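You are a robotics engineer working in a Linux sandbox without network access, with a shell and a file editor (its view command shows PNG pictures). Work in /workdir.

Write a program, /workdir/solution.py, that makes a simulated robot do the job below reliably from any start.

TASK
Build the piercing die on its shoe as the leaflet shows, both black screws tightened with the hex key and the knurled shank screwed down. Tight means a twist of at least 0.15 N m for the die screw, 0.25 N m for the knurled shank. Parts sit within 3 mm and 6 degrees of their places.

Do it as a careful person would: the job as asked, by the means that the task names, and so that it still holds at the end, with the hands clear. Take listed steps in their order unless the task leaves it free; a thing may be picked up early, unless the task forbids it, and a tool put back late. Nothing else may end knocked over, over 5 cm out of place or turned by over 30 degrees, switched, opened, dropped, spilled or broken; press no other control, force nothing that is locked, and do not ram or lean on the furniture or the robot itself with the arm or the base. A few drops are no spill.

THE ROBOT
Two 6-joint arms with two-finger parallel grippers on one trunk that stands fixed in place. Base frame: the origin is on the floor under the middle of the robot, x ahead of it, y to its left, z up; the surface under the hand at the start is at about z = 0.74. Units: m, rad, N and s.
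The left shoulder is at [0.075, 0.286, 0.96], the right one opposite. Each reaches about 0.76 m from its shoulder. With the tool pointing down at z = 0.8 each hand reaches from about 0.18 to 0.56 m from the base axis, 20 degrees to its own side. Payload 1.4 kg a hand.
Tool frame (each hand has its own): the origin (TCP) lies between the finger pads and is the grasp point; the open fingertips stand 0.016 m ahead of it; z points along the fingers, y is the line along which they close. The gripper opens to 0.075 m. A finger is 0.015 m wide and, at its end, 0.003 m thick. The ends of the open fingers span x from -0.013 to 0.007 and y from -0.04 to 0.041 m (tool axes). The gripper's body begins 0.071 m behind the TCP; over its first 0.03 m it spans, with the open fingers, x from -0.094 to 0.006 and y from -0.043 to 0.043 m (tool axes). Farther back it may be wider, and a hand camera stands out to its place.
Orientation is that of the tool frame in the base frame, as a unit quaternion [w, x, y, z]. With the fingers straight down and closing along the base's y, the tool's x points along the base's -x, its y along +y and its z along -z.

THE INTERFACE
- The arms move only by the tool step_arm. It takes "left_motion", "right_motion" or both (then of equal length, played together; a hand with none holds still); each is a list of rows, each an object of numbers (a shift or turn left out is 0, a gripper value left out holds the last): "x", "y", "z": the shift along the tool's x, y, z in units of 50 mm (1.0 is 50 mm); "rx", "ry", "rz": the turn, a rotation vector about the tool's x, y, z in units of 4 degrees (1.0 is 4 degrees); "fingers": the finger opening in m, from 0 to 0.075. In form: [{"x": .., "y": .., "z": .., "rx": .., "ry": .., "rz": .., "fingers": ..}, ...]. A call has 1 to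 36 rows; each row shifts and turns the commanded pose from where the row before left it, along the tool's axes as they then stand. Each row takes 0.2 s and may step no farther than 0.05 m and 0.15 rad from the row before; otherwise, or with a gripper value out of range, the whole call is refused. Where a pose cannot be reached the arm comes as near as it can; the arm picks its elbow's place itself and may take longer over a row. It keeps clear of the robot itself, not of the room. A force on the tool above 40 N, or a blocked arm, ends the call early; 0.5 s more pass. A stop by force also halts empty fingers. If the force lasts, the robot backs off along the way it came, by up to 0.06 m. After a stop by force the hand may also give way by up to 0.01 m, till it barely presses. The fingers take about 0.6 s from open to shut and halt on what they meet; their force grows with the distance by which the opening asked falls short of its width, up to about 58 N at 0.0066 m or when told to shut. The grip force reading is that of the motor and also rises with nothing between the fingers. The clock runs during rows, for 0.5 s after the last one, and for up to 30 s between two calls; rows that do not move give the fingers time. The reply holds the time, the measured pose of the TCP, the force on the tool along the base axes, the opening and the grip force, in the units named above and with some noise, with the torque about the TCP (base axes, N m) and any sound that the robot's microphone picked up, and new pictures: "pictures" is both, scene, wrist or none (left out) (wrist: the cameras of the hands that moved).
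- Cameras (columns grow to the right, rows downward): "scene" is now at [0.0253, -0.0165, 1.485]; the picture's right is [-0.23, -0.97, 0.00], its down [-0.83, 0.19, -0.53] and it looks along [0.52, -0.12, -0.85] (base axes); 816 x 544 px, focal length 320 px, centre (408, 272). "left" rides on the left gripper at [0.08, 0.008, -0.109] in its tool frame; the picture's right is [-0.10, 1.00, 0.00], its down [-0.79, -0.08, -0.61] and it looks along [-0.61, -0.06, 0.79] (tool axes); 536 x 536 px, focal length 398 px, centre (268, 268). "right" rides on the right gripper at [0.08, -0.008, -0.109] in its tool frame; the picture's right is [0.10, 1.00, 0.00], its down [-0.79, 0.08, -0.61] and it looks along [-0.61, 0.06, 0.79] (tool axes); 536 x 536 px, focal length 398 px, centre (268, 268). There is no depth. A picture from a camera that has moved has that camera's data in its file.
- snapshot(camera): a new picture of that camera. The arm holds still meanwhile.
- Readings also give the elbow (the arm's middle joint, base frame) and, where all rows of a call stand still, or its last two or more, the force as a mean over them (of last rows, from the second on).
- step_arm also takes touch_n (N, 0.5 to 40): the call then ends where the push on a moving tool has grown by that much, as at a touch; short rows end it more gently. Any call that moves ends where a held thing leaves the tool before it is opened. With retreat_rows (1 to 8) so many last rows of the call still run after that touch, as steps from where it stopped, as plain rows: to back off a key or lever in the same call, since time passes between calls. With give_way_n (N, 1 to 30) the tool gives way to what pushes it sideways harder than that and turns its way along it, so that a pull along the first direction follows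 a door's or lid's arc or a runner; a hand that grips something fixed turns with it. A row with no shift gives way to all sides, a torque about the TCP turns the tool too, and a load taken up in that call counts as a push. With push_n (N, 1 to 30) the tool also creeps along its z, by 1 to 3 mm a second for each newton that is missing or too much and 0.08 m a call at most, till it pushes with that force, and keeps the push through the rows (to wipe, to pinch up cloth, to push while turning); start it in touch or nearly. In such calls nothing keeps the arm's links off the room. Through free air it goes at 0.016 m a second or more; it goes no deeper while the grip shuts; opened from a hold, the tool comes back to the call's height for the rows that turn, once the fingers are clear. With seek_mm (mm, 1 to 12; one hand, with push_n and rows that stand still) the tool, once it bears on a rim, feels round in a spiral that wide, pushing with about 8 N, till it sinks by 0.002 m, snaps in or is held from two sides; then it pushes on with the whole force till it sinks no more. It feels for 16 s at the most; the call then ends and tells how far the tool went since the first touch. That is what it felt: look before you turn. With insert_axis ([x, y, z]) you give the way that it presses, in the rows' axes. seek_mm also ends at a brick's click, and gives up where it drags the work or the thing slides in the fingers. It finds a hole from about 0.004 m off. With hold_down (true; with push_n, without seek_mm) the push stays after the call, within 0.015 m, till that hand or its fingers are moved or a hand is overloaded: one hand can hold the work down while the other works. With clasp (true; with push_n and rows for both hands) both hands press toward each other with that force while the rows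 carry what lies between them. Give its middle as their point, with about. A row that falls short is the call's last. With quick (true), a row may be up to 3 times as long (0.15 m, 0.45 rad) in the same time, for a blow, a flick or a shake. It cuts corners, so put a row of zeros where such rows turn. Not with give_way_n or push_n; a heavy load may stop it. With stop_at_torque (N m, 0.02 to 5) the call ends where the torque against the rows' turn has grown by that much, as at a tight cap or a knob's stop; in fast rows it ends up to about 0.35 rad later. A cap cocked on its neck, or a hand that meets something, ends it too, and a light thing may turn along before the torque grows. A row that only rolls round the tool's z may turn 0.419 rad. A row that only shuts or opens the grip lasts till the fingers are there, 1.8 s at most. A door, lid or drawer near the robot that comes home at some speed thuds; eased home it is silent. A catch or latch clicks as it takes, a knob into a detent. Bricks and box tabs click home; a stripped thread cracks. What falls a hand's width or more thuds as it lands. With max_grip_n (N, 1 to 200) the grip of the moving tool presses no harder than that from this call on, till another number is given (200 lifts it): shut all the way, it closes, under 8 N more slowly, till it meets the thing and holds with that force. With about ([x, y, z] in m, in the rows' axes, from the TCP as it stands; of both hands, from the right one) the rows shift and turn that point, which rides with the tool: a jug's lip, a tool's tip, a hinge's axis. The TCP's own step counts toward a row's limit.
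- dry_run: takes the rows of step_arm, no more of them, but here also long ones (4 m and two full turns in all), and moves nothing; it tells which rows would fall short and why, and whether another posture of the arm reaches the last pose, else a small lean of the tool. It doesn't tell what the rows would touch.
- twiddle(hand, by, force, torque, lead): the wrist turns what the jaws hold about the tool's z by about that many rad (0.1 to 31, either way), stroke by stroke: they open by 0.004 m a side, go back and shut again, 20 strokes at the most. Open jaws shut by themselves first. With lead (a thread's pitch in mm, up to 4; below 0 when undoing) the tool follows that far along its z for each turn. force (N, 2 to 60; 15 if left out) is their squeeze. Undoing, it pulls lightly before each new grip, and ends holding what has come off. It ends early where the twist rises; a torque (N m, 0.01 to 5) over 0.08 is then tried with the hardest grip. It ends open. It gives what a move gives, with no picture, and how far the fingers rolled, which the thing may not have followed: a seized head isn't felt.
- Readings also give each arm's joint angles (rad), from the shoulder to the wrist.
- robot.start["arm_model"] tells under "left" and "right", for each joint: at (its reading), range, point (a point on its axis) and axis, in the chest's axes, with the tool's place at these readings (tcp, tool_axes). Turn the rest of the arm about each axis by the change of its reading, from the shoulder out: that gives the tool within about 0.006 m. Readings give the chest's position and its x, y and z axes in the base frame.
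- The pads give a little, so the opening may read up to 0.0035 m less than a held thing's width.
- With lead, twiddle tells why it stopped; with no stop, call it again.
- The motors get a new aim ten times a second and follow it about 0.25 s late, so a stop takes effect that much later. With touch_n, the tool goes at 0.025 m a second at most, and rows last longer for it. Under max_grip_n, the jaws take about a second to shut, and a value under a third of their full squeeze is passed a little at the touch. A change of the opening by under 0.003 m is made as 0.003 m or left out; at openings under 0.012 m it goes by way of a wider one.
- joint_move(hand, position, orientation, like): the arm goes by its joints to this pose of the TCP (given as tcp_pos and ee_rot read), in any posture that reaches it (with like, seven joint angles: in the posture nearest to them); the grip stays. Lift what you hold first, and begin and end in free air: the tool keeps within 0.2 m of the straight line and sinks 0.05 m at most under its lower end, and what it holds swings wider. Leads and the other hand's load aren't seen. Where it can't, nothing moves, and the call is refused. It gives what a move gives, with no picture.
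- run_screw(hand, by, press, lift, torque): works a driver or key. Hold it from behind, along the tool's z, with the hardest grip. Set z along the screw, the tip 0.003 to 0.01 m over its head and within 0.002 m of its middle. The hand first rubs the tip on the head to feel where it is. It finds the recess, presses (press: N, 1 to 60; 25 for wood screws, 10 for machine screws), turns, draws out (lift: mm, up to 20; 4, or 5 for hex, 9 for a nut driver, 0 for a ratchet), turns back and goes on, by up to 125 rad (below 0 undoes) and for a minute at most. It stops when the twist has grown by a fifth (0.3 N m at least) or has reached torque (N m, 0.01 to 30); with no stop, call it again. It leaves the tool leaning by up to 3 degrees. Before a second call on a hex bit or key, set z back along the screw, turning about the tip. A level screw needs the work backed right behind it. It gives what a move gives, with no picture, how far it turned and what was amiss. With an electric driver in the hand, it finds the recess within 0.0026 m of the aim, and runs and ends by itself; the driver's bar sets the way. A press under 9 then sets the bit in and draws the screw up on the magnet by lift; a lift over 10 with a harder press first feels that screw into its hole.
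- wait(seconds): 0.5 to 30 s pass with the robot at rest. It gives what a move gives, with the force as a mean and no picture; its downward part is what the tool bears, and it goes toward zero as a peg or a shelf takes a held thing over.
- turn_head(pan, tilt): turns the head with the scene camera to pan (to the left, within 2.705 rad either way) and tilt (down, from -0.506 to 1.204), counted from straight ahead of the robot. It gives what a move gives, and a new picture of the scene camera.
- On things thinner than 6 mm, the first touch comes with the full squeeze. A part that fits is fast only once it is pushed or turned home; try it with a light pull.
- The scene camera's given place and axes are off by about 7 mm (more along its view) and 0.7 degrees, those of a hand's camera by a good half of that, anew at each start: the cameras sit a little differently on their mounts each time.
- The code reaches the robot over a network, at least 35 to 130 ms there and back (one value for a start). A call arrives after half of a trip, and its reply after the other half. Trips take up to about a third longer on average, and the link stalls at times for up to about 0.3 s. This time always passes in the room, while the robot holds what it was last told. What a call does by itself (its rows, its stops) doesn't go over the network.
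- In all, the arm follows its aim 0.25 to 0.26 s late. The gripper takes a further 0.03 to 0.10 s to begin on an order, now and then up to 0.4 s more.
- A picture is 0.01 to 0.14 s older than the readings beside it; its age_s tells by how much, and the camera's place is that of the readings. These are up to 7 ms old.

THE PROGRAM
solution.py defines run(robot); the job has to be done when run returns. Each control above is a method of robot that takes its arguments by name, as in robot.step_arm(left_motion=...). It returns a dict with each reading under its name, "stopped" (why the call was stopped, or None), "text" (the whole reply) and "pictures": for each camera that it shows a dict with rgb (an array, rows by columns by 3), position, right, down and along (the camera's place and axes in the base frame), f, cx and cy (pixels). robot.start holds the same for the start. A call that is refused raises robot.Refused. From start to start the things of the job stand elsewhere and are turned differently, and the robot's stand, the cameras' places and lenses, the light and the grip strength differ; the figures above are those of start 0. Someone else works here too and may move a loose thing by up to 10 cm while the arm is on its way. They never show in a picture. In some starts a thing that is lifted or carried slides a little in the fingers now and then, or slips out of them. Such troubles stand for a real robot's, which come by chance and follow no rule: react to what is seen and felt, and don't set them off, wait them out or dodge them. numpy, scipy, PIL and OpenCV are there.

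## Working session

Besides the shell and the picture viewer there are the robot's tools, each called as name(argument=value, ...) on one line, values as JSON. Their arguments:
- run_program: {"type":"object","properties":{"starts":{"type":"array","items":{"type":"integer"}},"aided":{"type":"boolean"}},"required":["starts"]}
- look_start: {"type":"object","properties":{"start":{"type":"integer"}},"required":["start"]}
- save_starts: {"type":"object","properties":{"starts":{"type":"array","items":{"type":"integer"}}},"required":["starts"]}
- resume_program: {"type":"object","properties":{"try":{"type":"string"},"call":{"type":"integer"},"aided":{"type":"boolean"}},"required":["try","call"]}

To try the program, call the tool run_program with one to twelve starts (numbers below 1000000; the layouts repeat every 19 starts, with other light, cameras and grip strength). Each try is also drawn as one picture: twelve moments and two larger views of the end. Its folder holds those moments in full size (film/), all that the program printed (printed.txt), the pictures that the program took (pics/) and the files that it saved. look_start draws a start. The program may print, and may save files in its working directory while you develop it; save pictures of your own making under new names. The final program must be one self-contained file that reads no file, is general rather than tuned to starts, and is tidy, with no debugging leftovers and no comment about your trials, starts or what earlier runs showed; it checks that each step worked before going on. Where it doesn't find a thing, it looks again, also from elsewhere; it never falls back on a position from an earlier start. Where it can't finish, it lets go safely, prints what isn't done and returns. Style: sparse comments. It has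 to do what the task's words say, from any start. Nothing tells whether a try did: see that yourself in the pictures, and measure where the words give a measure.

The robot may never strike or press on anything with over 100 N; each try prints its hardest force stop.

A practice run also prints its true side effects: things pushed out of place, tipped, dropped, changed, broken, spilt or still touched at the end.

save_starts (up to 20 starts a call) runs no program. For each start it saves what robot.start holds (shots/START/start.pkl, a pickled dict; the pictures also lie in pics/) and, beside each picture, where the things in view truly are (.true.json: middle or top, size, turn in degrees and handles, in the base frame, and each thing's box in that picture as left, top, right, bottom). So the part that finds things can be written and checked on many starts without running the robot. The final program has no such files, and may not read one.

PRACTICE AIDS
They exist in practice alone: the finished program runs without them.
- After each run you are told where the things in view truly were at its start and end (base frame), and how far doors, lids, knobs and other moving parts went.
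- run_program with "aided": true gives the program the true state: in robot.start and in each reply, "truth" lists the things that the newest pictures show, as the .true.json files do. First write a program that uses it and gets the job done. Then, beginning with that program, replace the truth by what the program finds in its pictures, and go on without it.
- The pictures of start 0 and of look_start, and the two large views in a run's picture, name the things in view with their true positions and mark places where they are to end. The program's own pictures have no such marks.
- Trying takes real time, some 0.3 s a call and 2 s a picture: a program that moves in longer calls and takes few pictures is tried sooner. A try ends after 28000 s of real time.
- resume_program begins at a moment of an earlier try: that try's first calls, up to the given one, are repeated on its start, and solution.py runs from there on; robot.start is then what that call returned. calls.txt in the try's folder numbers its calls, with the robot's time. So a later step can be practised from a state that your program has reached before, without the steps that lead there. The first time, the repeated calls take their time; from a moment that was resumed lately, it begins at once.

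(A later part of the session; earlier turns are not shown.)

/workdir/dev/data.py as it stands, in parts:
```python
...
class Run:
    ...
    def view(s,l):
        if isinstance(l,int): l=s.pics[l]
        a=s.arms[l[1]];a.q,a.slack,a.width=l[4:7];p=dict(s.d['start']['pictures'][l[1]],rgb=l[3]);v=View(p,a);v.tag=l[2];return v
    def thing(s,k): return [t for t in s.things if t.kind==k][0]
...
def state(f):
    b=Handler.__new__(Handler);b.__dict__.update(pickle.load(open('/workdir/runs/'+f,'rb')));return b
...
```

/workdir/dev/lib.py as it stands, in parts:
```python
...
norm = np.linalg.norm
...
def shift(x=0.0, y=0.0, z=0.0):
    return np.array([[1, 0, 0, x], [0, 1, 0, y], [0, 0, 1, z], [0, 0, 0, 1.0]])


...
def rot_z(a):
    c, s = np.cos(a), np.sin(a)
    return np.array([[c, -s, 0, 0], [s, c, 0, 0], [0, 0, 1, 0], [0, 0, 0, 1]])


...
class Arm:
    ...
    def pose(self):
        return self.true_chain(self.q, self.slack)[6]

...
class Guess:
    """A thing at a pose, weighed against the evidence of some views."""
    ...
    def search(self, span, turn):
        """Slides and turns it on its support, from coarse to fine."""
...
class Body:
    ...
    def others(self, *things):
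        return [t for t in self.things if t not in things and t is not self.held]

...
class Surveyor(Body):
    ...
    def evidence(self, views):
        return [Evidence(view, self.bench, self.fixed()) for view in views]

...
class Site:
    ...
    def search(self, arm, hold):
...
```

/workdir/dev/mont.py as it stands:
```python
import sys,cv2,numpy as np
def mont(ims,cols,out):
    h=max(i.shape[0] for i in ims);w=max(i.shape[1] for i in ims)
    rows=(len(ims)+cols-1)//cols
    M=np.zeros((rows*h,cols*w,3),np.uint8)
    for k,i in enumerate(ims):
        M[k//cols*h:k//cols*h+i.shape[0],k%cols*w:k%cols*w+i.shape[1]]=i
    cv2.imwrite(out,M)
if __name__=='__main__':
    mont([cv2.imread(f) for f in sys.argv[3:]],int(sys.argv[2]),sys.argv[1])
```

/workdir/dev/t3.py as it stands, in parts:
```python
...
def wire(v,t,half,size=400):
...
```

View /workdir/v/a.png

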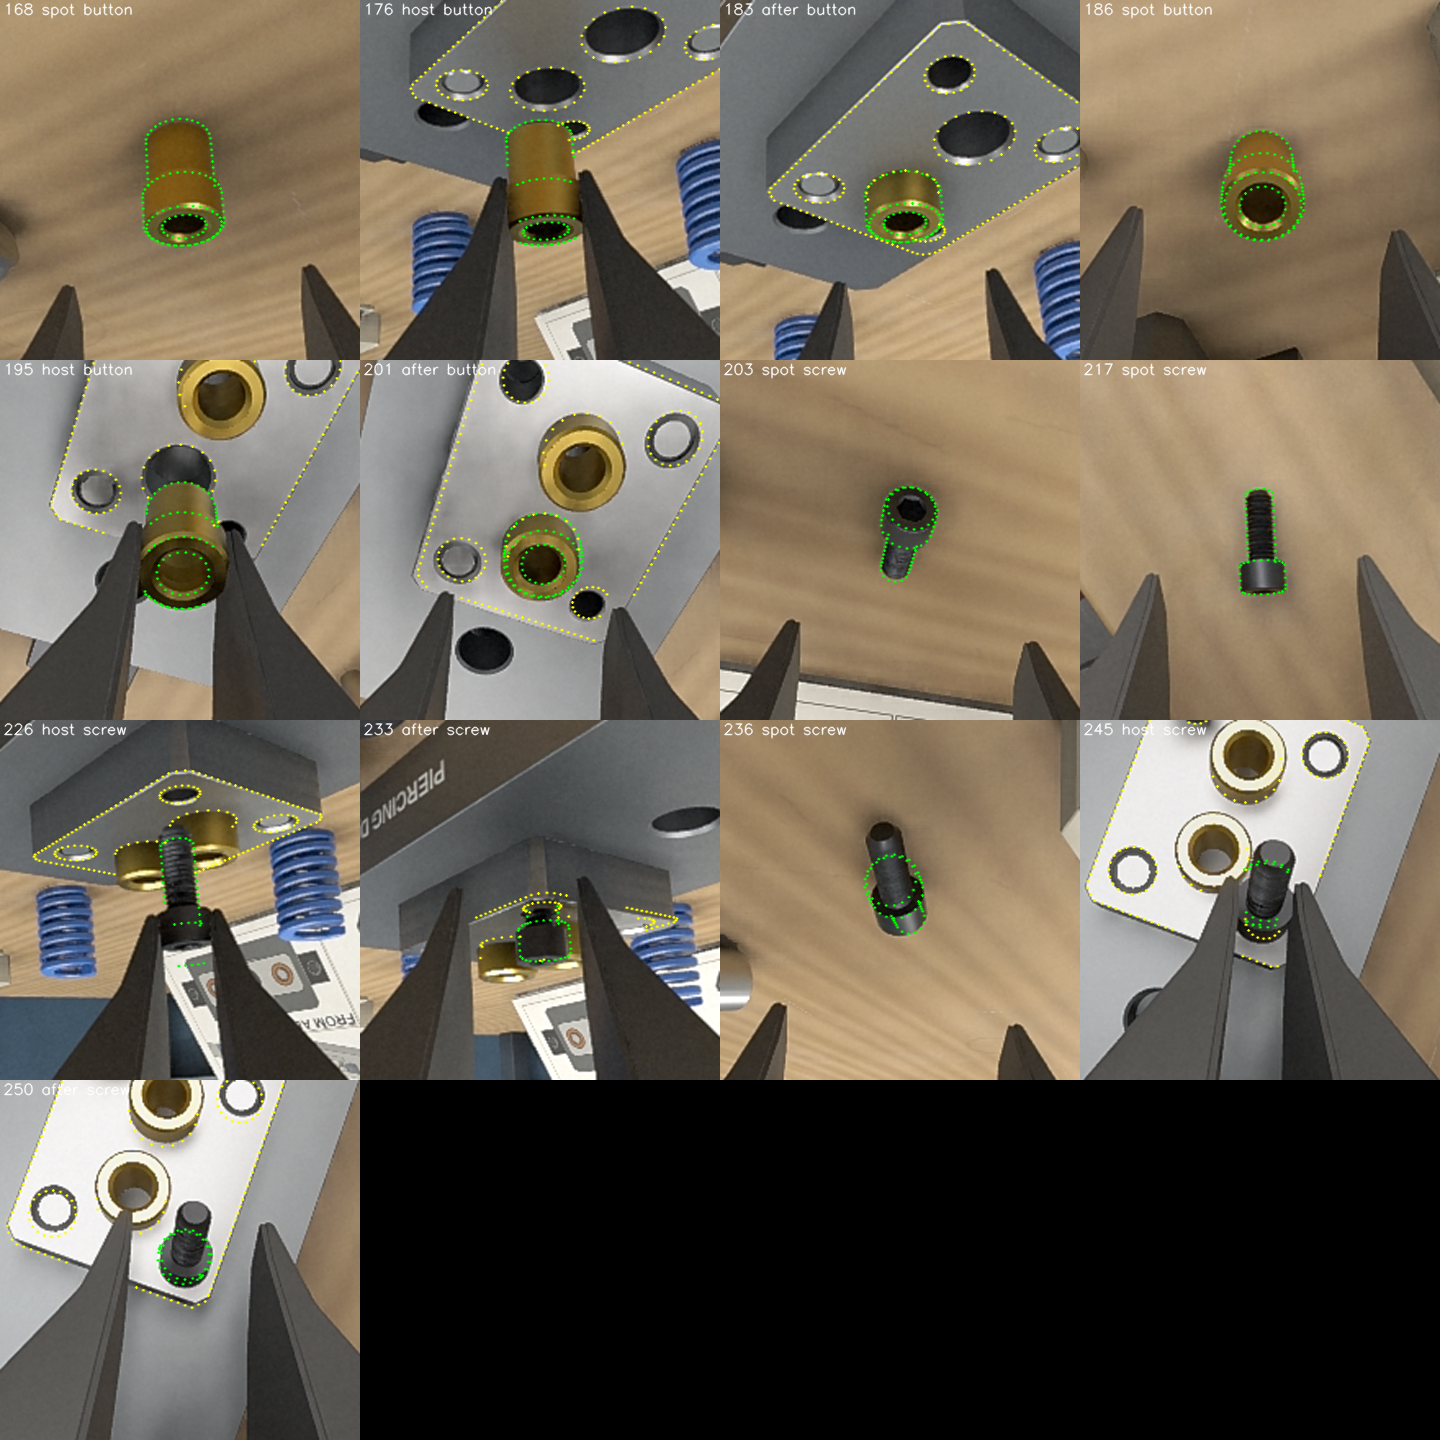

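```bash
cd /workdir; grep -A6 "screw plan left" runs/023_start1/notes.txt; cd dev; export OMP_NUM_THREADS=1 OPENBLAS_NUM_THREADS=1; python - <<'E'
from data import *
from t3 import wire,best
b=state('019_start1/state108.pkl');r=Run('019_start1');V=[r.view(l) for l in r.pics];E=b.evidence(V)
t=[t for t in b.things if t.kind=='screw'][1];ims=[]
for flip in(0,np.pi):
    p=shift(*t.middle)@rot_z(flip)@shift(*-t.middle)@t.pose
    g=Guess('screw',p,E,b.others(t),8).search(8,.3);print(g.quality,g.score,g.thing.middle)
    print([round(Guess('screw',g.thing.pose,[e],b.others(t)).quality,1) for e in g.evidence],[round(norm(e.view.pose[:3,3]-t.middle)) for e in g.evidence])
ims=[wire(e.view,g.thing,30,240) for e in g.evidence]
mont(ims,4,'../v/a.png')
E
```

```text
screw plan left 4.94 tilt 48 [-7.17  0.   34.98] drop 0 direct
  spot screw q 1.48 1.0 share 0.73 55 [-0.5  0.   0. ] [-0.13  0.41 -0.24  0.05]
   miss [ 0.71 -0.89 -3.53]
   miss [ 0.57 -0.94 -3.27]
   miss [ 0.35 -1.12 -3.03]
  grip 11.6 13.0 [ 3.73  1.85 -0.32 -0.18  2.56  0.69]
  in hand 0.41 41 [ 0.48 -0.54  0.44  0.29  0.1  -0.23] 11.6
0.9207739515401132 413.146795191396 [563.96  95.19   6.13]
[np.float64(0.8), np.float64(1.1), np.float64(1.0), np.float64(0.8), np.float64(0.7), np.float64(0.6), np.float64(0.9), np.float64(1.0)] [357, 365, 367, 399, 412, 427, 432, 436]
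1.5187486541177233 678.7910828677399 [562.46  93.19   6.13]
[np.float64(1.4), np.float64(1.8), np.float64(1.6), np.float64(1.5), np.float64(1.3), np.float64(1.1), np.float64(1.4), np.float64(1.3)] [357, 365, 367, 399, 412, 427, 432, 436]
```

View /workdir/v/a.png

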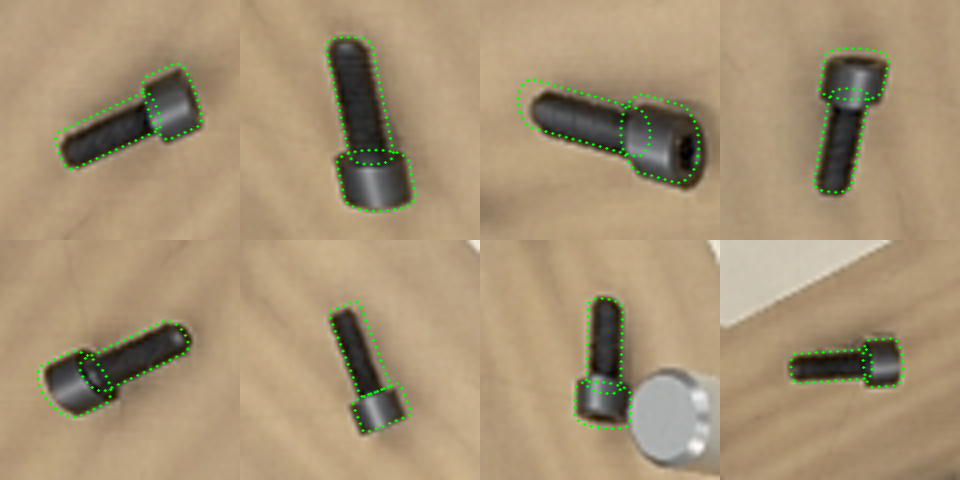

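```bash
cd /workdir && wc -l src/*.py dev/*.py
```

```text
   108 src/m0_geom.py
   143 src/m1_arm.py
    71 src/m2_view.py
   191 src/m3_things.py
   113 src/m4_edges.py
    97 src/m4b_calib.py
    75 src/m4c_scene.py
   219 src/m4d_parts.py
   149 src/m5_body.py
   154 src/m6_survey.py
   176 src/m7_plan.py
   108 src/m8_hands.py
    12 dev/build.py
     9 dev/c1.py
    12 dev/c2.py
    12 dev/c3.py
    40 dev/data.py
     9 dev/f1.py
    22 dev/g1.py
    40 dev/g2.py
    16 dev/g3.py
    36 dev/g4.py
    36 dev/g5.py
    53 dev/g6.py
    23 dev/g7.py
    14 dev/k0.py
    55 dev/kin.py
  1604 dev/lib.py
    10 dev/mont.py
    21 dev/p1.py
     5 dev/sh.py
    28 dev/simple.py
    10 dev/sub.py
    21 dev/t1.py
    33 dev/t2.py
    29 dev/t3.py
    58 dev/vis0.py
     6 dev/x_a.py
     6 dev/x_b.py
    21 dev/x_c.py
     8 dev/x_cal.py
    38 dev/x_common.py
    23 dev/x_settle.py
    15 dev/x_survey.py
  3929 total
```

```bash
cd /workdir && cat src/m0_geom.py src/m1_arm.py src/m2_view.py
```

```text
"""Builds the piercing die on its shoe.

Lengths are in mm. The world frame is the base frame with z = 0 on the bench top.
"""
from functools import cache
from itertools import product

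import cv2
import numpy as np
from scipy.optimize import least_squares
from scipy.spatial.transform import Rotation
import pickle, time, os  #dbg

cv2.setNumThreads(1)
rad = np.radians
norm = np.linalg.norm
BENCH = np.array([0, 0, 740.0])
UP = np.array([0, 0, 1.0])


class Trouble(Exception):
    """A step did not work out."""


LOG = []  #dbg
def note(*a):  #dbg
    with open('notes.txt', 'a') as f:  #dbg
        print(*[np.round(x, 2) if isinstance(x, (float, np.ndarray, np.floating)) else x for x in a], file=f)  #dbg
np.set_printoptions(precision=2, suppress=True, linewidth=170)  #dbg


# ---------------------------------------------------------------- geometry

def shift(x=0.0, y=0.0, z=0.0):
    return np.array([[1, 0, 0, x], [0, 1, 0, y], [0, 0, 1, z], [0, 0, 0, 1.0]])


def rot_x(a):
    c, s = np.cos(a), np.sin(a)
    return np.array([[1, 0, 0, 0], [0, c, -s, 0], [0, s, c, 0], [0, 0, 0, 1]])


def rot_y(a):
    c, s = np.cos(a), np.sin(a)
    return np.array([[c, 0, s, 0], [0, 1, 0, 0], [-s, 0, c, 0], [0, 0, 0, 1]])


def rot_z(a):
    c, s = np.cos(a), np.sin(a)
    return np.array([[c, -s, 0, 0], [s, c, 0, 0], [0, 0, 1, 0], [0, 0, 0, 1]])


def frame(R, p):
    T = np.eye(4)
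    T[:3, :3], T[:3, 3] = R, p
    return T


def inverse(T):
    return frame(T[:3, :3].T, -T[:3, 3] @ T[:3, :3])


def apply(T, points):
    return np.asarray(points) @ T[:3, :3].T + T[:3, 3]


def twist(x):
    """Pose from a shift and a rotation vector."""
    return frame(cv2.Rodrigues(np.array(x[3:6], float))[0], x[:3])


def untwist(T):
    return np.r_[T[:3, 3], Rotation.from_matrix(T[:3, :3]).as_rotvec()]


def adjoint(T):
    A = np.zeros((6, 6))
    A[:3, :3] = A[3:, 3:] = T[:3, :3]
    A[:3, 3:] = np.cross(T[:3, 3], T[:3, :3], axisb=0, axisc=0)
    return A


def flat(x, y, yaw=0.0, z=0.0):
    return shift(x, y, z) @ rot_z(yaw)


def yaw_of(T):
    return np.arctan2(T[1, 0], T[0, 0])


def wrap(a, period=2 * np.pi):
    return (a + period / 2) % period - period / 2


def unit(v):
    return v / np.maximum(norm(v, axis=-1, keepdims=True), 1e-9)


def blend(A, B, t):
    return A @ twist(untwist(inverse(A) @ B) * t)


DOWN = np.diag([-1.0, 1, -1, 1])


def pointing(heading, tilt):
    """Tool turned down, its fingers leaning by tilt toward heading, the camera on the other side."""
    return rot_z(heading) @ rot_y(-tilt) @ DOWN


# ---------------------------------------------------------------- arms

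WRIST = np.array([44, 0, 166.3])
UPPER, FORE, CRANK = 264.0, np.hypot(245, 60), np.arctan2(245, 60)
JOINT_AXES = (2, 1, 1, 1, 0, 2)
LINK_MASS = np.array([0, 1.0, 0.8, 0.4, 0, 0.9])
# Slices of a finger along the tool's z: (z, lowest x, thickness). Its straight edge is at x = 7.
FINGER = np.array([(16, -3, 3), (0, -19, 6.5), (-20, -38, 14), (-35, -56, 24), (-45, -76, 33), (-60, -94, 36)])
# An arm's errors: joint zeros, sag of joints 2 to 5, backlash of joint 1, shoulder pose, camera pose.
ZERO, SAG, LASH, MOUNT, CAMERA = slice(0, 6), slice(6, 10), 10, slice(11, 17), slice(17, 23)
ERROR_MEAN = np.r_[np.zeros(6), rad([0.05, 0.22, 0.4, 1.5]), rad(0.06), 0, 0, 2, 0, rad(-0.55), np.zeros(7)]
ERROR_SPREAD = np.r_[rad([1.8] * 6), rad([0.1, 0.15, 0.4, 0.8]), rad(0.03),
                     5, 5, 5, rad([0.4, 0.4, 0.01]), 5, 5, 5, rad([0.6] * 3)]


class Arm:
    """Kinematics of one arm, with a model of how its true pose differs from its readings."""

    def __init__(self, name, start):
        self.name = name
        self.side = 1 if name == 'left' else -1
        self.base = np.array([60, 300.0 * self.side, 220])
        swing = sorted((2.583 * self.side, -3.019 * self.side))
        self.low = np.array([swing[0], -1.536, 0.45, -1.536, -1.536, -2.059])
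        self.high = np.array([swing[1], 2.059, 2.95, 1.536, 1.536, 2.059])
        self.error = ERROR_MEAN.copy()
        self.slack = 0.0
        self.q = self.wood = None
        self.read(start)
        self.command = self.reading
        self.opening = self.width
        self.mount = inverse(self.reading) @ camera_frame(start['pictures'][name])

    def read(self, reply):
        w, x, y, z = reply[self.name + '_ee_rot']
        self.reading = frame(Rotation.from_quat([x, y, z, w]).as_matrix(),
                             1000 * np.array(reply[self.name + '_tcp_pos']) - BENCH)
        self.force = np.array(reply[self.name + '_contact_force'])
        self.torque = np.array(reply[self.name + '_ft_torque'])
        self.width = 1000 * reply[self.name + '_gripper_width']
        q = self.solve(self.reading)
        if self.q is not None:
            self.slack = np.clip(self.slack - (q[0] - self.q[0]) / ERROR_MEAN[LASH], -1, 1)
        self.q = q

    def chain(self, q):
        """Frames of the six joints and of the tool."""
        frames = [shift(*self.base) @ rot_z(q[0])]
        for step in (shift(20) @ rot_y(q[1]), shift(z=UPPER) @ rot_y(q[2] - np.pi / 2),
                     shift(245, 0, 60) @ rot_y(q[3] - np.pi / 2), shift(z=-74) @ rot_x(q[4]),
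                     rot_z(q[5]), DOWN @ shift(*WRIST)):
            frames.append(frames[-1] @ step)
        return np.array(frames)

    def solve(self, T):
        """Joint angles for one pose or many; the arm is stretched where they are too far."""
        x, y, z = np.moveaxis(T[..., :3, 3] - T[..., :3, :3] @ WRIST - self.base, -1, 0)
        swing = np.arctan2(y, x)
        R = np.moveaxis(T[..., :3, :3] * (-1, 1, -1), (-2, -1), (0, 1))
        out, across = np.cos(swing) * R[0] + np.sin(swing) * R[1], np.cos(swing) * R[1] - np.sin(swing) * R[0]
        pitch = np.arctan2(out[2], R[2, 2])
        r, z = np.hypot(x, y) - 20 + 74 * np.sin(pitch), z + 74 * np.cos(pitch)
        bend = np.arccos(np.clip((r * r + z * z - UPPER ** 2 - FORE ** 2) / (2 * UPPER * FORE), -1, 1))
        shoulder = np.arctan2(r, z) - np.arctan2(FORE * np.sin(bend), UPPER + FORE * np.cos(bend))
        elbow = bend - CRANK + np.pi / 2
        return np.stack([swing, shoulder, elbow, pitch - shoulder - elbow + np.pi,
                         np.arcsin(np.clip(-across[2], -1, 1)), np.arctan2(across[0], across[1])], -1)

    def load(self, q):
        """Gravity's torque on each joint in N m."""
        F = self.chain(q)
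        p = F[:, :3, 3]
        centres = np.array([p[0], (p[1] + p[2]) / 2, (p[2] + p[3]) / 2, p[4], p[4], p[5] - 46 * F[5, :3, 2]])
        mass = np.cumsum(LINK_MASS[::-1])[::-1]
        lever = np.cumsum((centres * LINK_MASS[:, None])[::-1], 0)[::-1] - mass[:, None] * p[:6]
        axes = F[range(6), :3, JOINT_AXES]
        return 0.0098 * (lever[:, 0] * axes[:, 1] - lever[:, 1] * axes[:, 0])

    def deflection(self, load, slack):
        d = self.error[ZERO].copy()
        d[1:5] += self.error[SAG] * load[1:5]
        d[0] += self.error[LASH] * slack
        return d

    def stand(self):
        return shift(*self.base) @ twist(self.error[MOUNT]) @ shift(*-self.base)

    def true_chain(self, q, slack):
        return self.stand() @ self.chain(q + self.deflection(self.load(q), slack))

    @property
    def pose(self):
        return self.true_chain(self.q, self.slack)[6]

    @property
    def eye(self):
        """The camera's pose in the tool frame."""
        return self.mount @ twist(self.error[CAMERA])

    def joints_for(self, T):
        """The joint readings at which the tool is truly at T, or as near as they allow."""
        q = self.solve(inverse(self.stand()) @ T)
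        return np.clip(q - self.deflection(self.load(q - self.deflection(self.load(q), 0)), 0), self.low, self.high)

    def nearest(self, T):
        return T if self.margin(T) >= 0 else self.true_chain(self.joints_for(T), 0)[6]

    def margin(self, T):
        """How far the joints stay from their limits at one pose or many, in rad."""
        q = self.solve(inverse(self.stand()) @ T) - self.error[ZERO]
        return np.minimum(q - self.low, self.high - q).min(-1)

    def camera_jacobian(self, q, slack):
        """The camera's pose, and its motion in its own frame for a change of each error."""
        F = self.true_chain(q, slack)
        camera = F[6] @ self.eye
        back = inverse(camera)
        joints = np.array([adjoint(back @ F[i])[:, 3 + JOINT_AXES[i]] for i in range(6)]).T
        return camera, np.c_[joints, joints[:, 1:5] * self.load(q)[1:5], joints[:, 0] * slack,
                             adjoint(back @ shift(*self.base)), np.eye(6)]

    def around(self, swing, radius, z, tilt=0.0, roll=0.0):
        """Tool pose in cylinder coordinates about the shoulder; angles in degrees."""
        return (flat(*self.base[:2], rad(swing)) @ shift(radius, 0, z) @ rot_y(-rad(tilt))
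                @ rot_z(rad(roll)) @ DOWN)

    def arc(self, A, B):
        """Poses from A to B that swing about the shoulder and turn each wrist joint evenly."""
        ends = []
        for T in (A, B):
            q = self.solve(T)
            local = apply(rot_z(-q[0]), T[:3, 3] - self.base)
            ends.append(np.r_[local, q[0], q[1] + q[2] + q[3] - np.pi, q[4], q[5]])
        change = ends[1] - ends[0]
        count = int(max(norm(change[:3]) + 500 * abs(change[3]), 300 * abs(change[3:]).sum()) / 25) + 1
        path = []
        for t in np.arange(1, count + 1) / count:
            x, y, z, swing, pitch, lean, roll = ends[0] + t * change
            path.append(shift(*self.base) @ rot_z(swing) @ shift(x, y, z) @ rot_y(pitch) @ rot_x(lean)
                        @ rot_z(roll) @ DOWN)
        return path


# ---------------------------------------------------------------- pictures

def camera_frame(picture):
    u, _, v = np.linalg.svd(np.c_[picture['right'], picture['down'], picture['along']])
    return frame(u @ v, 1000 * np.array(picture['position']) - BENCH)


def sample(image, pixels):
    """Bilinear look-up at an array of (column, row)."""
    points = np.asarray(pixels, np.float32).reshape(-1, 2)
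    count = len(points)
    grid = np.zeros((-(-count // 1024) * 1024 or 1024, 2), np.float32)
    grid[:count] = points
    values = cv2.remap(image, grid.reshape(-1, 1024, 2), None, cv2.INTER_LINEAR)
    return values.reshape(len(grid), *image.shape[2:])[:count].reshape(*np.shape(pixels)[:-1], *image.shape[2:])


class View:
    """A picture with its camera's pose; that of a hand camera follows the arm's calibration."""

    def __init__(self, picture, arm=None):
        self.rgb = np.ascontiguousarray(picture['rgb'])
        self.f = picture['f']
        self.centre = np.array([picture['cx'], picture['cy']]) - 0.5
        self.arm = arm
        self.pose = camera_frame(picture)
        if arm:
            self.q, self.slack, self.width = arm.q, arm.slack, arm.width
        self.update()

    def update(self):
        self.free = np.zeros(self.rgb.shape[:2], np.uint8)
        self.free[2:-2, 2:-2] = 1
        if self.arm:
            self.tool = self.arm.true_chain(self.q, self.slack)[6]
            self.pose = self.tool @ self.arm.eye
            self.hide_fingers()

    def hide_fingers(self):
        for side in (-1, 1):
            slices = [[(x, side * (self.width / 2 + y), z) for x, y in ((7, 0), (7, thick), (low, 0))]
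                      for z, low, thick in FINGER]
            for a, b in zip(slices, slices[1:]):
                self.hide(apply(self.tool, a + b), 4)
        self.hide(apply(self.tool, list(product((7,), (-150, 150), (-54, -105)))), 4)

    def hide(self, points, border=2):
        local = apply(inverse(self.pose), points)
        if (local[:, 2] > 5).all():
            hull = cv2.convexHull(np.round(self.pixels(local)).astype(np.int32))
            cv2.fillConvexPoly(self.free, hull, 0)
            cv2.polylines(self.free, [hull], True, 0, 2 * border)

    def pixels(self, local):
        return local[..., :2] / np.maximum(local[..., 2:], 1) * self.f + self.centre

    def project(self, points):
        return self.pixels(apply(inverse(self.pose), points))

    def on_plane(self, pixels, z):
        rays = (np.asarray(pixels) - self.centre) / self.f @ self.pose[:3, :2].T + self.pose[:3, 2]
        return self.pose[:3, 3] + rays * (z - self.pose[2, 3]) / np.minimum(rays[..., 2:], -1e-3)

    def shows(self, pixels):
        return sample(self.free, pixels) > 0

    @property
    def image(self):
        return cv2.GaussianBlur(self.rgb.astype(np.float32), (0, 0), 0.7)
```

```bash
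cd /workdir && cat src/m3_things.py src/m4_edges.py
```

```text
# ---------------------------------------------------------------- things

COLOURS = ['steel', 'black', 'brass', 'bronze', 'blue', 'grey', 'bright', 'hole', 'cream', 'red']


def ring(x, y, z, radius, count=24):
    """Points on a level circle and their tangents."""
    a = np.arange(count) * 2 * np.pi / count
    return np.c_[x + radius * np.cos(a), y + radius * np.sin(a), z + 0 * a], np.c_[-np.sin(a), np.cos(a), 0 * a]


def polygon(corners, step):
    """Points along a closed polygon and their tangents."""
    sides = np.roll(corners, -1, 0) - corners
    ends = np.r_[0, np.cumsum(norm(sides, axis=1))]
    count = max(int(ends[-1] / step), 8)
    at = (np.arange(count) + 0.5) * ends[-1] / count
    i = np.searchsorted(ends, at) - 1
    tangents = unit(sides[i])
    return corners[i] + tangents * (at - ends[i])[:, None], tangents


class Solid:
    """An upright cylinder (one size) or slab with cut corners (two sizes), from z0 to z1."""

    def __init__(self, z0, z1, size, colour, corner=0.0, chamfer=0.6, at=np.eye(4)):
        self.round = np.isscalar(size)
        self.half = np.r_[np.ones(2) * size, z1 - z0] / 2
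        self.pose = at @ shift(z=(z0 + z1) / 2)
        self.colour, self.corner, self.chamfer = colour, corner, chamfer
        h = self.half[2]
        self.vertices = np.vstack([self.section(z, inset) for z, inset in
                                   ((-h, chamfer), (chamfer - h, 0), (h - chamfer, 0), (h, chamfer))])

    def section(self, z, inset=0.0):
        a, b = self.half[:2] - inset
        if self.round:
            return apply(self.pose, ring(0, 0, z, a)[0])
        c = max(self.corner, 0.1)
        half = np.array([(a, b - c), (a - c, b), (c - a, b), (-a, b - c)])
        return apply(self.pose, np.c_[np.vstack([half, -half]), np.full(8, z)])

    def surface(self, step):
        """Points on the solid, and their normals times the area that each stands for."""
        a, b, h = self.half
        levels = max(round(2 * h / step), 2)
        points, normals = [], []
        for z in ((np.arange(levels) + 0.5) / levels * 2 - 1) * h:
            around, tangents = polygon(self.section(z), step)
            points.append(around)
            normals.append(np.cross(tangents, self.pose[:3, 2]) * norm(np.diff(around, axis=0), axis=1).max() * 2 * h / levels)
        fine = min(step * 0.7, a / 2.6)
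        x, y = np.meshgrid(*(np.arange(0.5 - round(w / fine), round(w / fine)) * w / round(w / fine) for w in (a, b)))
        inside = np.hypot(x, y) < a if self.round else abs(x) + abs(y) < a + b - self.corner
        for s in (-1, 1):
            points.append(apply(self.pose, np.c_[x[inside], y[inside], np.full(inside.sum(), s * h)]))
            normals.append(np.tile(s * self.pose[:3, 2] * 4 * a * b / x.size, (inside.sum(), 1)))
        return np.vstack(points), np.vstack(normals)


class Shape:
    """Solids, and the mouths (x, y, z, radius) of the holes in their top faces."""

    def __init__(self, solids, holes=()):
        self.solids, self.holes = solids, np.reshape(holes, (-1, 4))
        self.vertices = np.vstack([s.vertices for s in solids])
        self.height = self.vertices[:, 2].max()
        self.radius = norm(self.vertices[:, :2], axis=1).max()
        self.round = all(s.round for s in solids)
        self.skin = np.vstack([polygon(s.section(z), 8 + self.radius / 10)[0] for s in solids
                               for z in np.linspace(-s.half[2], s.half[2], 2 + int(s.half[2] / 8))])
        faces = [s.surface(1.6 + (self.radius + self.height / 4) / 14) for s in solids]
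        self.points, self.normals = (np.vstack(column) for column in zip(*faces))
        self.colours = np.repeat([COLOURS.index(s.colour) for s in solids], [len(f[0]) for f in faces])
        for x, y, z, radius in self.holes:
            mouth = (norm(self.points[:, :2] - (x, y), axis=1) < radius) & (self.normals[:, 2] != 0)
            self.colours[mouth] = COLOURS.index('hole')


def turned(*steps, bore=0):
    """A round part from its (length, diameter, colour) steps, foot first."""
    levels = np.cumsum([0] + [step[0] for step in steps])
    solids = [Solid(z0, z1, d, colour) for z0, z1, (_, d, colour) in zip(levels, levels[1:], steps)]
    return Shape(solids, [(0, 0, levels[-1], bore / 2)] if bore else ())


def drilled(size, corner, height, colour, holes, extras=()):
    return Shape([Solid(0, height, size, colour, corner, 0.3), *extras], [(x, y, height, r) for x, y, r in holes])


def clamps(x, size, height, colour):
    return [solid for s in (-1, 1) for solid in (Solid(0, height, size, colour, at=shift(s * x)),
                                                 Solid(height, height + 7, 15, colour, at=shift(s * x)))]


PINS, SCREWS = ((-23, 18), (23, -18)), ((23, 18), (-23, -18))
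PILLARS, PUNCHES = ((-58, 0), (58, 0)), ((-12.5, 0), (12.5, 0))
RACK_HOLES = ((-75, 55, 8.4), (-25, 55, 8.4), (25, 55, 5.4), (75, 55, 5.4), (-75, 0, 5.4), (-25, 0, 5.4),
              (25, 0, 4), (75, 0, 4), (-50, -55, 4.4), (0, -55, 8.4), (50, -55, 8.4))


def holes(places, radius):
    return [(x, y, radius) for x, y in places]


SHAPES = {
    'shoe': drilled((180, 100), 6, 25, 'grey', holes(PILLARS, 9) + holes(PINS, 5.9) + holes(SCREWS, 4.85),
                    clamps(104, (28, 40), 8, 'grey')),
    'rack': drilled((200, 165), 4, 25, 'cream', RACK_HOLES, clamps(111, (22, 22), 5, 'cream')),
    'block': drilled((68, 56), 3, 16, 'grey', holes(PINS, 6.1) + holes(SCREWS, 4.9) + holes(PUNCHES, 9.1)),
    'plate': drilled((160, 50), 5, 18, 'bright', holes(PILLARS, 13.1) + holes(PUNCHES, 6.1) + [(0, 0, 5.1)]),
    'pin': turned((35, 10, 'steel')),
    'button': turned((16, 16, 'brass'), (9, 19, 'brass'), bore=10.5),
    'screw': turned((21, 8, 'black'), (8, 13, 'black')),
    'pillar': turned((110, 16, 'steel')),
    'spring': turned((50, 32, 'blue'), bore=18),
    'bush': turned((18, 24, 'bronze'), (9, 30, 'bronze'), bore=17),
    'punch': turned((40, 10, 'steel'), (7, 14, 'black')),
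    'shank': turned((16, 7, 'black'), (10, 44, 'black'), (37, 20, 'steel')),
    'stand': drilled((50, 50), 3, 25, 'cream', [(0, 0, 4.4)], clamps(35, (20, 20), 4, 'cream')),
    'key': Shape([Solid(0, 100, 6.6, 'black'), Solid(100, 118, (80, 18), 'red', 2, 2)]),
    'leaflet': Shape([Solid(-4, 290, (14, 444), 'cream', at=shift(1) @ rot_y(0.36)),
                      Solid(0, 265, (110, 444), 'cream', at=shift(150)), Solid(0, 2, (200, 444), 'cream', at=shift(94))]),
    'trunk': Shape([Solid(125, 158, (240, 840), 'grey', at=shift(32)), Solid(150, 800, 110, 'grey'),
                    *[Solid(150, 260, 120, 'grey', at=shift(60, y)) for y in (-300, 300)]]),
}


PARTS = {'pin': 2, 'block': 1, 'button': 2, 'screw': 2, 'pillar': 2, 'spring': 2, 'plate': 1, 'bush': 2, 'punch': 2,
         'shank': 1}
# How far from upright a part comes to rest on a flat top, in degrees.
RESTS = {'pin': (0, 90), 'block': (0,), 'button': (0, 85, 180), 'screw': (81, 180), 'pillar': (90,),
         'spring': (0, 90), 'plate': (0,), 'bush': (0, 81, 180), 'punch': (0, 87), 'shank': (108,)}


def resting(kind, tilt):
    """Pose of a part that rests at the origin."""
    T = rot_y(rad(tilt)) @ shift(z=-SHAPES[kind].height / 2)
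    return shift(z=-apply(T, SHAPES[kind].vertices)[:, 2].min()) @ T


class Thing:
    def __init__(self, kind, pose):
        self.kind, self.shape, self.pose = kind, SHAPES[kind], pose
        self.firm = kind not in PARTS and kind != 'key'

    @property
    def middle(self):
        return apply(self.pose, UP * self.shape.height / 2)


class Obstacles:
    """Distances to the solids of some things."""

    def __init__(self, things):
        solids = [(t.pose @ s.pose, s) for t in things for s in t.shape.solids]
        self.back = np.array([inverse(T)[:3] for T, _ in solids]).reshape(-1, 3, 4)
        self.half = np.array([s.half for _, s in solids]).reshape(-1, 3, 1)
        self.round = np.array([s.round for _, s in solids], bool)

    def each(self, points, chosen=slice(None)):
        back, half, is_round = self.back[chosen], self.half[chosen], self.round[chosen]
        local = abs(back[:, :, :3] @ points.T + back[:, :, 3:])
        local[is_round, 0] = np.hypot(local[is_round, 0], local[is_round, 1])
        local[is_round, 1] = 0
        local -= half
        return np.where(local.max(1) > 0, np.sqrt((np.maximum(local, 0) ** 2).sum(1)), local.max(1))

    def distance(self, points, horizon=30.0):
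        """Distance of each point to the nearest solid, up to the horizon."""
        centre = points.mean(0)
        near = self.each(centre[None])[:, 0] < norm(points - centre, axis=1).max() + horizon
        return self.each(points, near).min(0, initial=horizon)

    def hidden(self, points, eye):
        """Which points lie behind a solid, seen from the eye."""
        start = self.back[:, :, :3] @ points.T + self.back[:, :, 3:]
        ray = self.back[:, :, :3] @ unit(eye - points).T
        ray[abs(ray) < 1e-9] = 1e-9
        half = self.half - 0.9
        a, b = (-half - start) / ray, (half - start) / ray
        enter, leave = np.minimum(a, b), np.maximum(a, b)
        s, r = start[self.round, :2], ray[self.round, :2]
        square = (r * r).sum(1)
        nearest = -(s * r).sum(1) / square
        room = nearest ** 2 - ((s * s).sum(1) - half[self.round, 0] ** 2) / square
        chord = np.where(room > 0, np.sqrt(abs(room)), -1)
        enter[self.round, 0], leave[self.round, 0] = nearest - chord, nearest + chord
        return (np.maximum(enter.max(1), 0) < np.minimum(leave.min(1), norm(eye - points, axis=1))).any(0)


# ---------------------------------------------------------------- edge fitting

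def edge_points(view, thing, pose, others):
    """Points and tangents, in the thing's frame, of the edges that the view should show."""
    to_camera = inverse(view.pose) @ pose
    eye = inverse(to_camera)[:3, 3]
    shape = thing.shape
    step = max(4 * norm(eye) / view.f, shape.radius / 22)
    lines = []
    if shape.round or thing.kind == 'key':
        for solid in shape.solids:
            hull = cv2.convexHull(view.pixels(apply(to_camera, solid.vertices)).astype(np.float32), returnPoints=False)
            lines.append(polygon(solid.vertices[hull[:, 0]], step))
    if thing.kind != 'key':
        top = shape.solids[-1 if shape.round else 0]
        if eye[2] > shape.height + 0.2 * norm(eye):
            lines.append(polygon(top.section(top.half[2], top.chamfer), step))
            lines += [ring(*hole, 20) for hole in shape.holes]
    if not lines:
        return np.zeros((0, 3)), np.zeros((0, 3))
    points, tangents = (np.vstack(column) for column in zip(*lines))
    world = apply(pose, points)
    seen = view.shows(view.project(world))
    seen &= ~Obstacles([Thing(thing.kind, pose), *others]).hidden(world, view.pose[:3, 3])
    return points[seen], tangents[seen]


def find_edges(image, pixels, normals, reach):
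    """Offset along each normal to the strongest edge nearby, and its strength."""
    s = np.arange(-reach - 1, reach + 1.01, 0.5)
    profile = sample(image, pixels[:, None] + s[:, None] * normals[:, None])
    slope, s = norm(profile[:, 2:] - profile[:, :-2], axis=2), s[1:-1]
    k = np.argmax((slope * np.exp(-0.5 * (s / reach) ** 2))[:, 1:-1], 1) + 1
    a, b, c = (slope[np.arange(len(k)), k + j] for j in (-1, 0, 1))
    return s[k] + 0.5 * np.clip(0.5 * (a - c) / np.minimum(a - 2 * b + c, -1e-6), -1, 1), b


class Fit:
    """A thing's pose fitted to edges in some views.

    The pose moves along the columns of freedom (twists in the thing's frame, each as long as its
    expected error). Gives the share of edge points that were matched, and the information gained.
    """

    def __init__(self, views, thing, pose, freedom, others=(), reaches=(6, 4, 2, 2)):
        moved = np.zeros(freedom.shape[1])
        self.pose, self.share, self.count, self.information = pose, 0.0, 0, np.zeros((6, 6))
        images = [view.image for view in views]
        for reach in reaches:
            terms = [self.match(view, image, thing, others, reach) for view, image in zip(views, images)]
            J, offsets, strength = (np.concatenate(column) for column in zip(*terms))
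            self.count = len(offsets)
            if self.count < 12:
                self.share = 0.0
                return
            A, step = J @ freedom, np.zeros_like(moved)
            for scale in (reach / 1.5, reach / 3, reach / 5, reach / 5):
                weights = np.clip(strength / 6 - 0.4, 0, 1) / (scale ** 2 + (offsets - A @ step) ** 2) / 4
                step = np.linalg.solve(A.T * weights @ A + np.eye(len(step)), A.T * weights @ offsets - moved)
            moved += step
            self.pose = self.pose @ twist(freedom @ step)
            self.share = np.mean((abs(offsets - A @ step) < 0.8) & (strength > 4))
            self.information = J.T * weights @ J
        self.moved = moved

    def match(self, view, image, thing, others, reach):
        points, tangents = edge_points(view, thing, self.pose, others)
        T = inverse(view.pose) @ self.pose
        local = apply(T, points)
        pixels = view.pixels(local)
        along = unit(view.pixels(apply(T, points + 0.1 * tangents)) - pixels)
        normals = np.c_[-along[:, 1], along[:, 0]]
        offsets, strength = find_edges(image, pixels, normals, reach)
        depth = np.maximum(local[:, 2:], 1)
        pull = np.c_[normals, -(normals * local[:, :2] / depth).sum(1)] * view.f / depth @ T[:3, :3]
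        return np.c_[pull, np.cross(points, pull)], offsets, strength


def freedom(pose, *motions):
    """Twists in a thing's frame for motions in the world: (direction, size) or (axis, size, point)."""
    columns = [np.r_[np.multiply(m[0], m[1]), 0, 0, 0] if len(m) == 2
               else m[1] * np.r_[np.cross(m[2], m[0]), m[0]] for m in motions]
    return adjoint(inverse(pose)) @ np.array(columns).T


def sliding(thing, pose, mm, angle, lift=0.01):
    middle = apply(pose, UP * thing.shape.height / 2)
    return freedom(pose, ((1, 0, 0), mm), ((0, 1, 0), mm), (UP, lift), (UP, angle, middle))


def loose(mm, angle):
    return np.diag([mm] * 3 + [angle] * 3)


def register(view, thing, others, span):
    """Fits the pose of a big thing that may lie span pixels from where it is expected."""
    if span < 8:
        return Fit([view], thing, thing.pose, loose(3, 0.015), others, (span, 3, 2, 2))
    image = view.image
    slope = np.sqrt((cv2.Sobel(image, -1, 1, 0) ** 2 + cv2.Sobel(image, -1, 0, 1) ** 2).sum(2))
    slope = cv2.GaussianBlur(np.minimum(slope, 100), (0, 0), 2) * view.free
    offsets = np.mgrid[-span:span + 1:2, -span:span + 1:2].reshape(2, -1).T
    fits = []
    for turn in (0, -0.05, 0.05) if span > 25 else (0,):
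        pose = thing.pose @ rot_z(turn)
        points = edge_points(view, thing, pose, others)[0]
        if len(points):
            best = offsets[sample(slope, view.project(apply(pose, points)) + offsets[:, None]).mean(1).argmax()]
            pose = shift(*view.pose[:3, :2] @ best * apply(inverse(view.pose), pose[:3, 3])[2] / view.f) @ pose
        fits.append(Fit([view], thing, pose, loose(15, 0.05), others, (8, 6, 4, 3, 2, 2)))
    return max(fits, key=lambda fit: fit.share)
```

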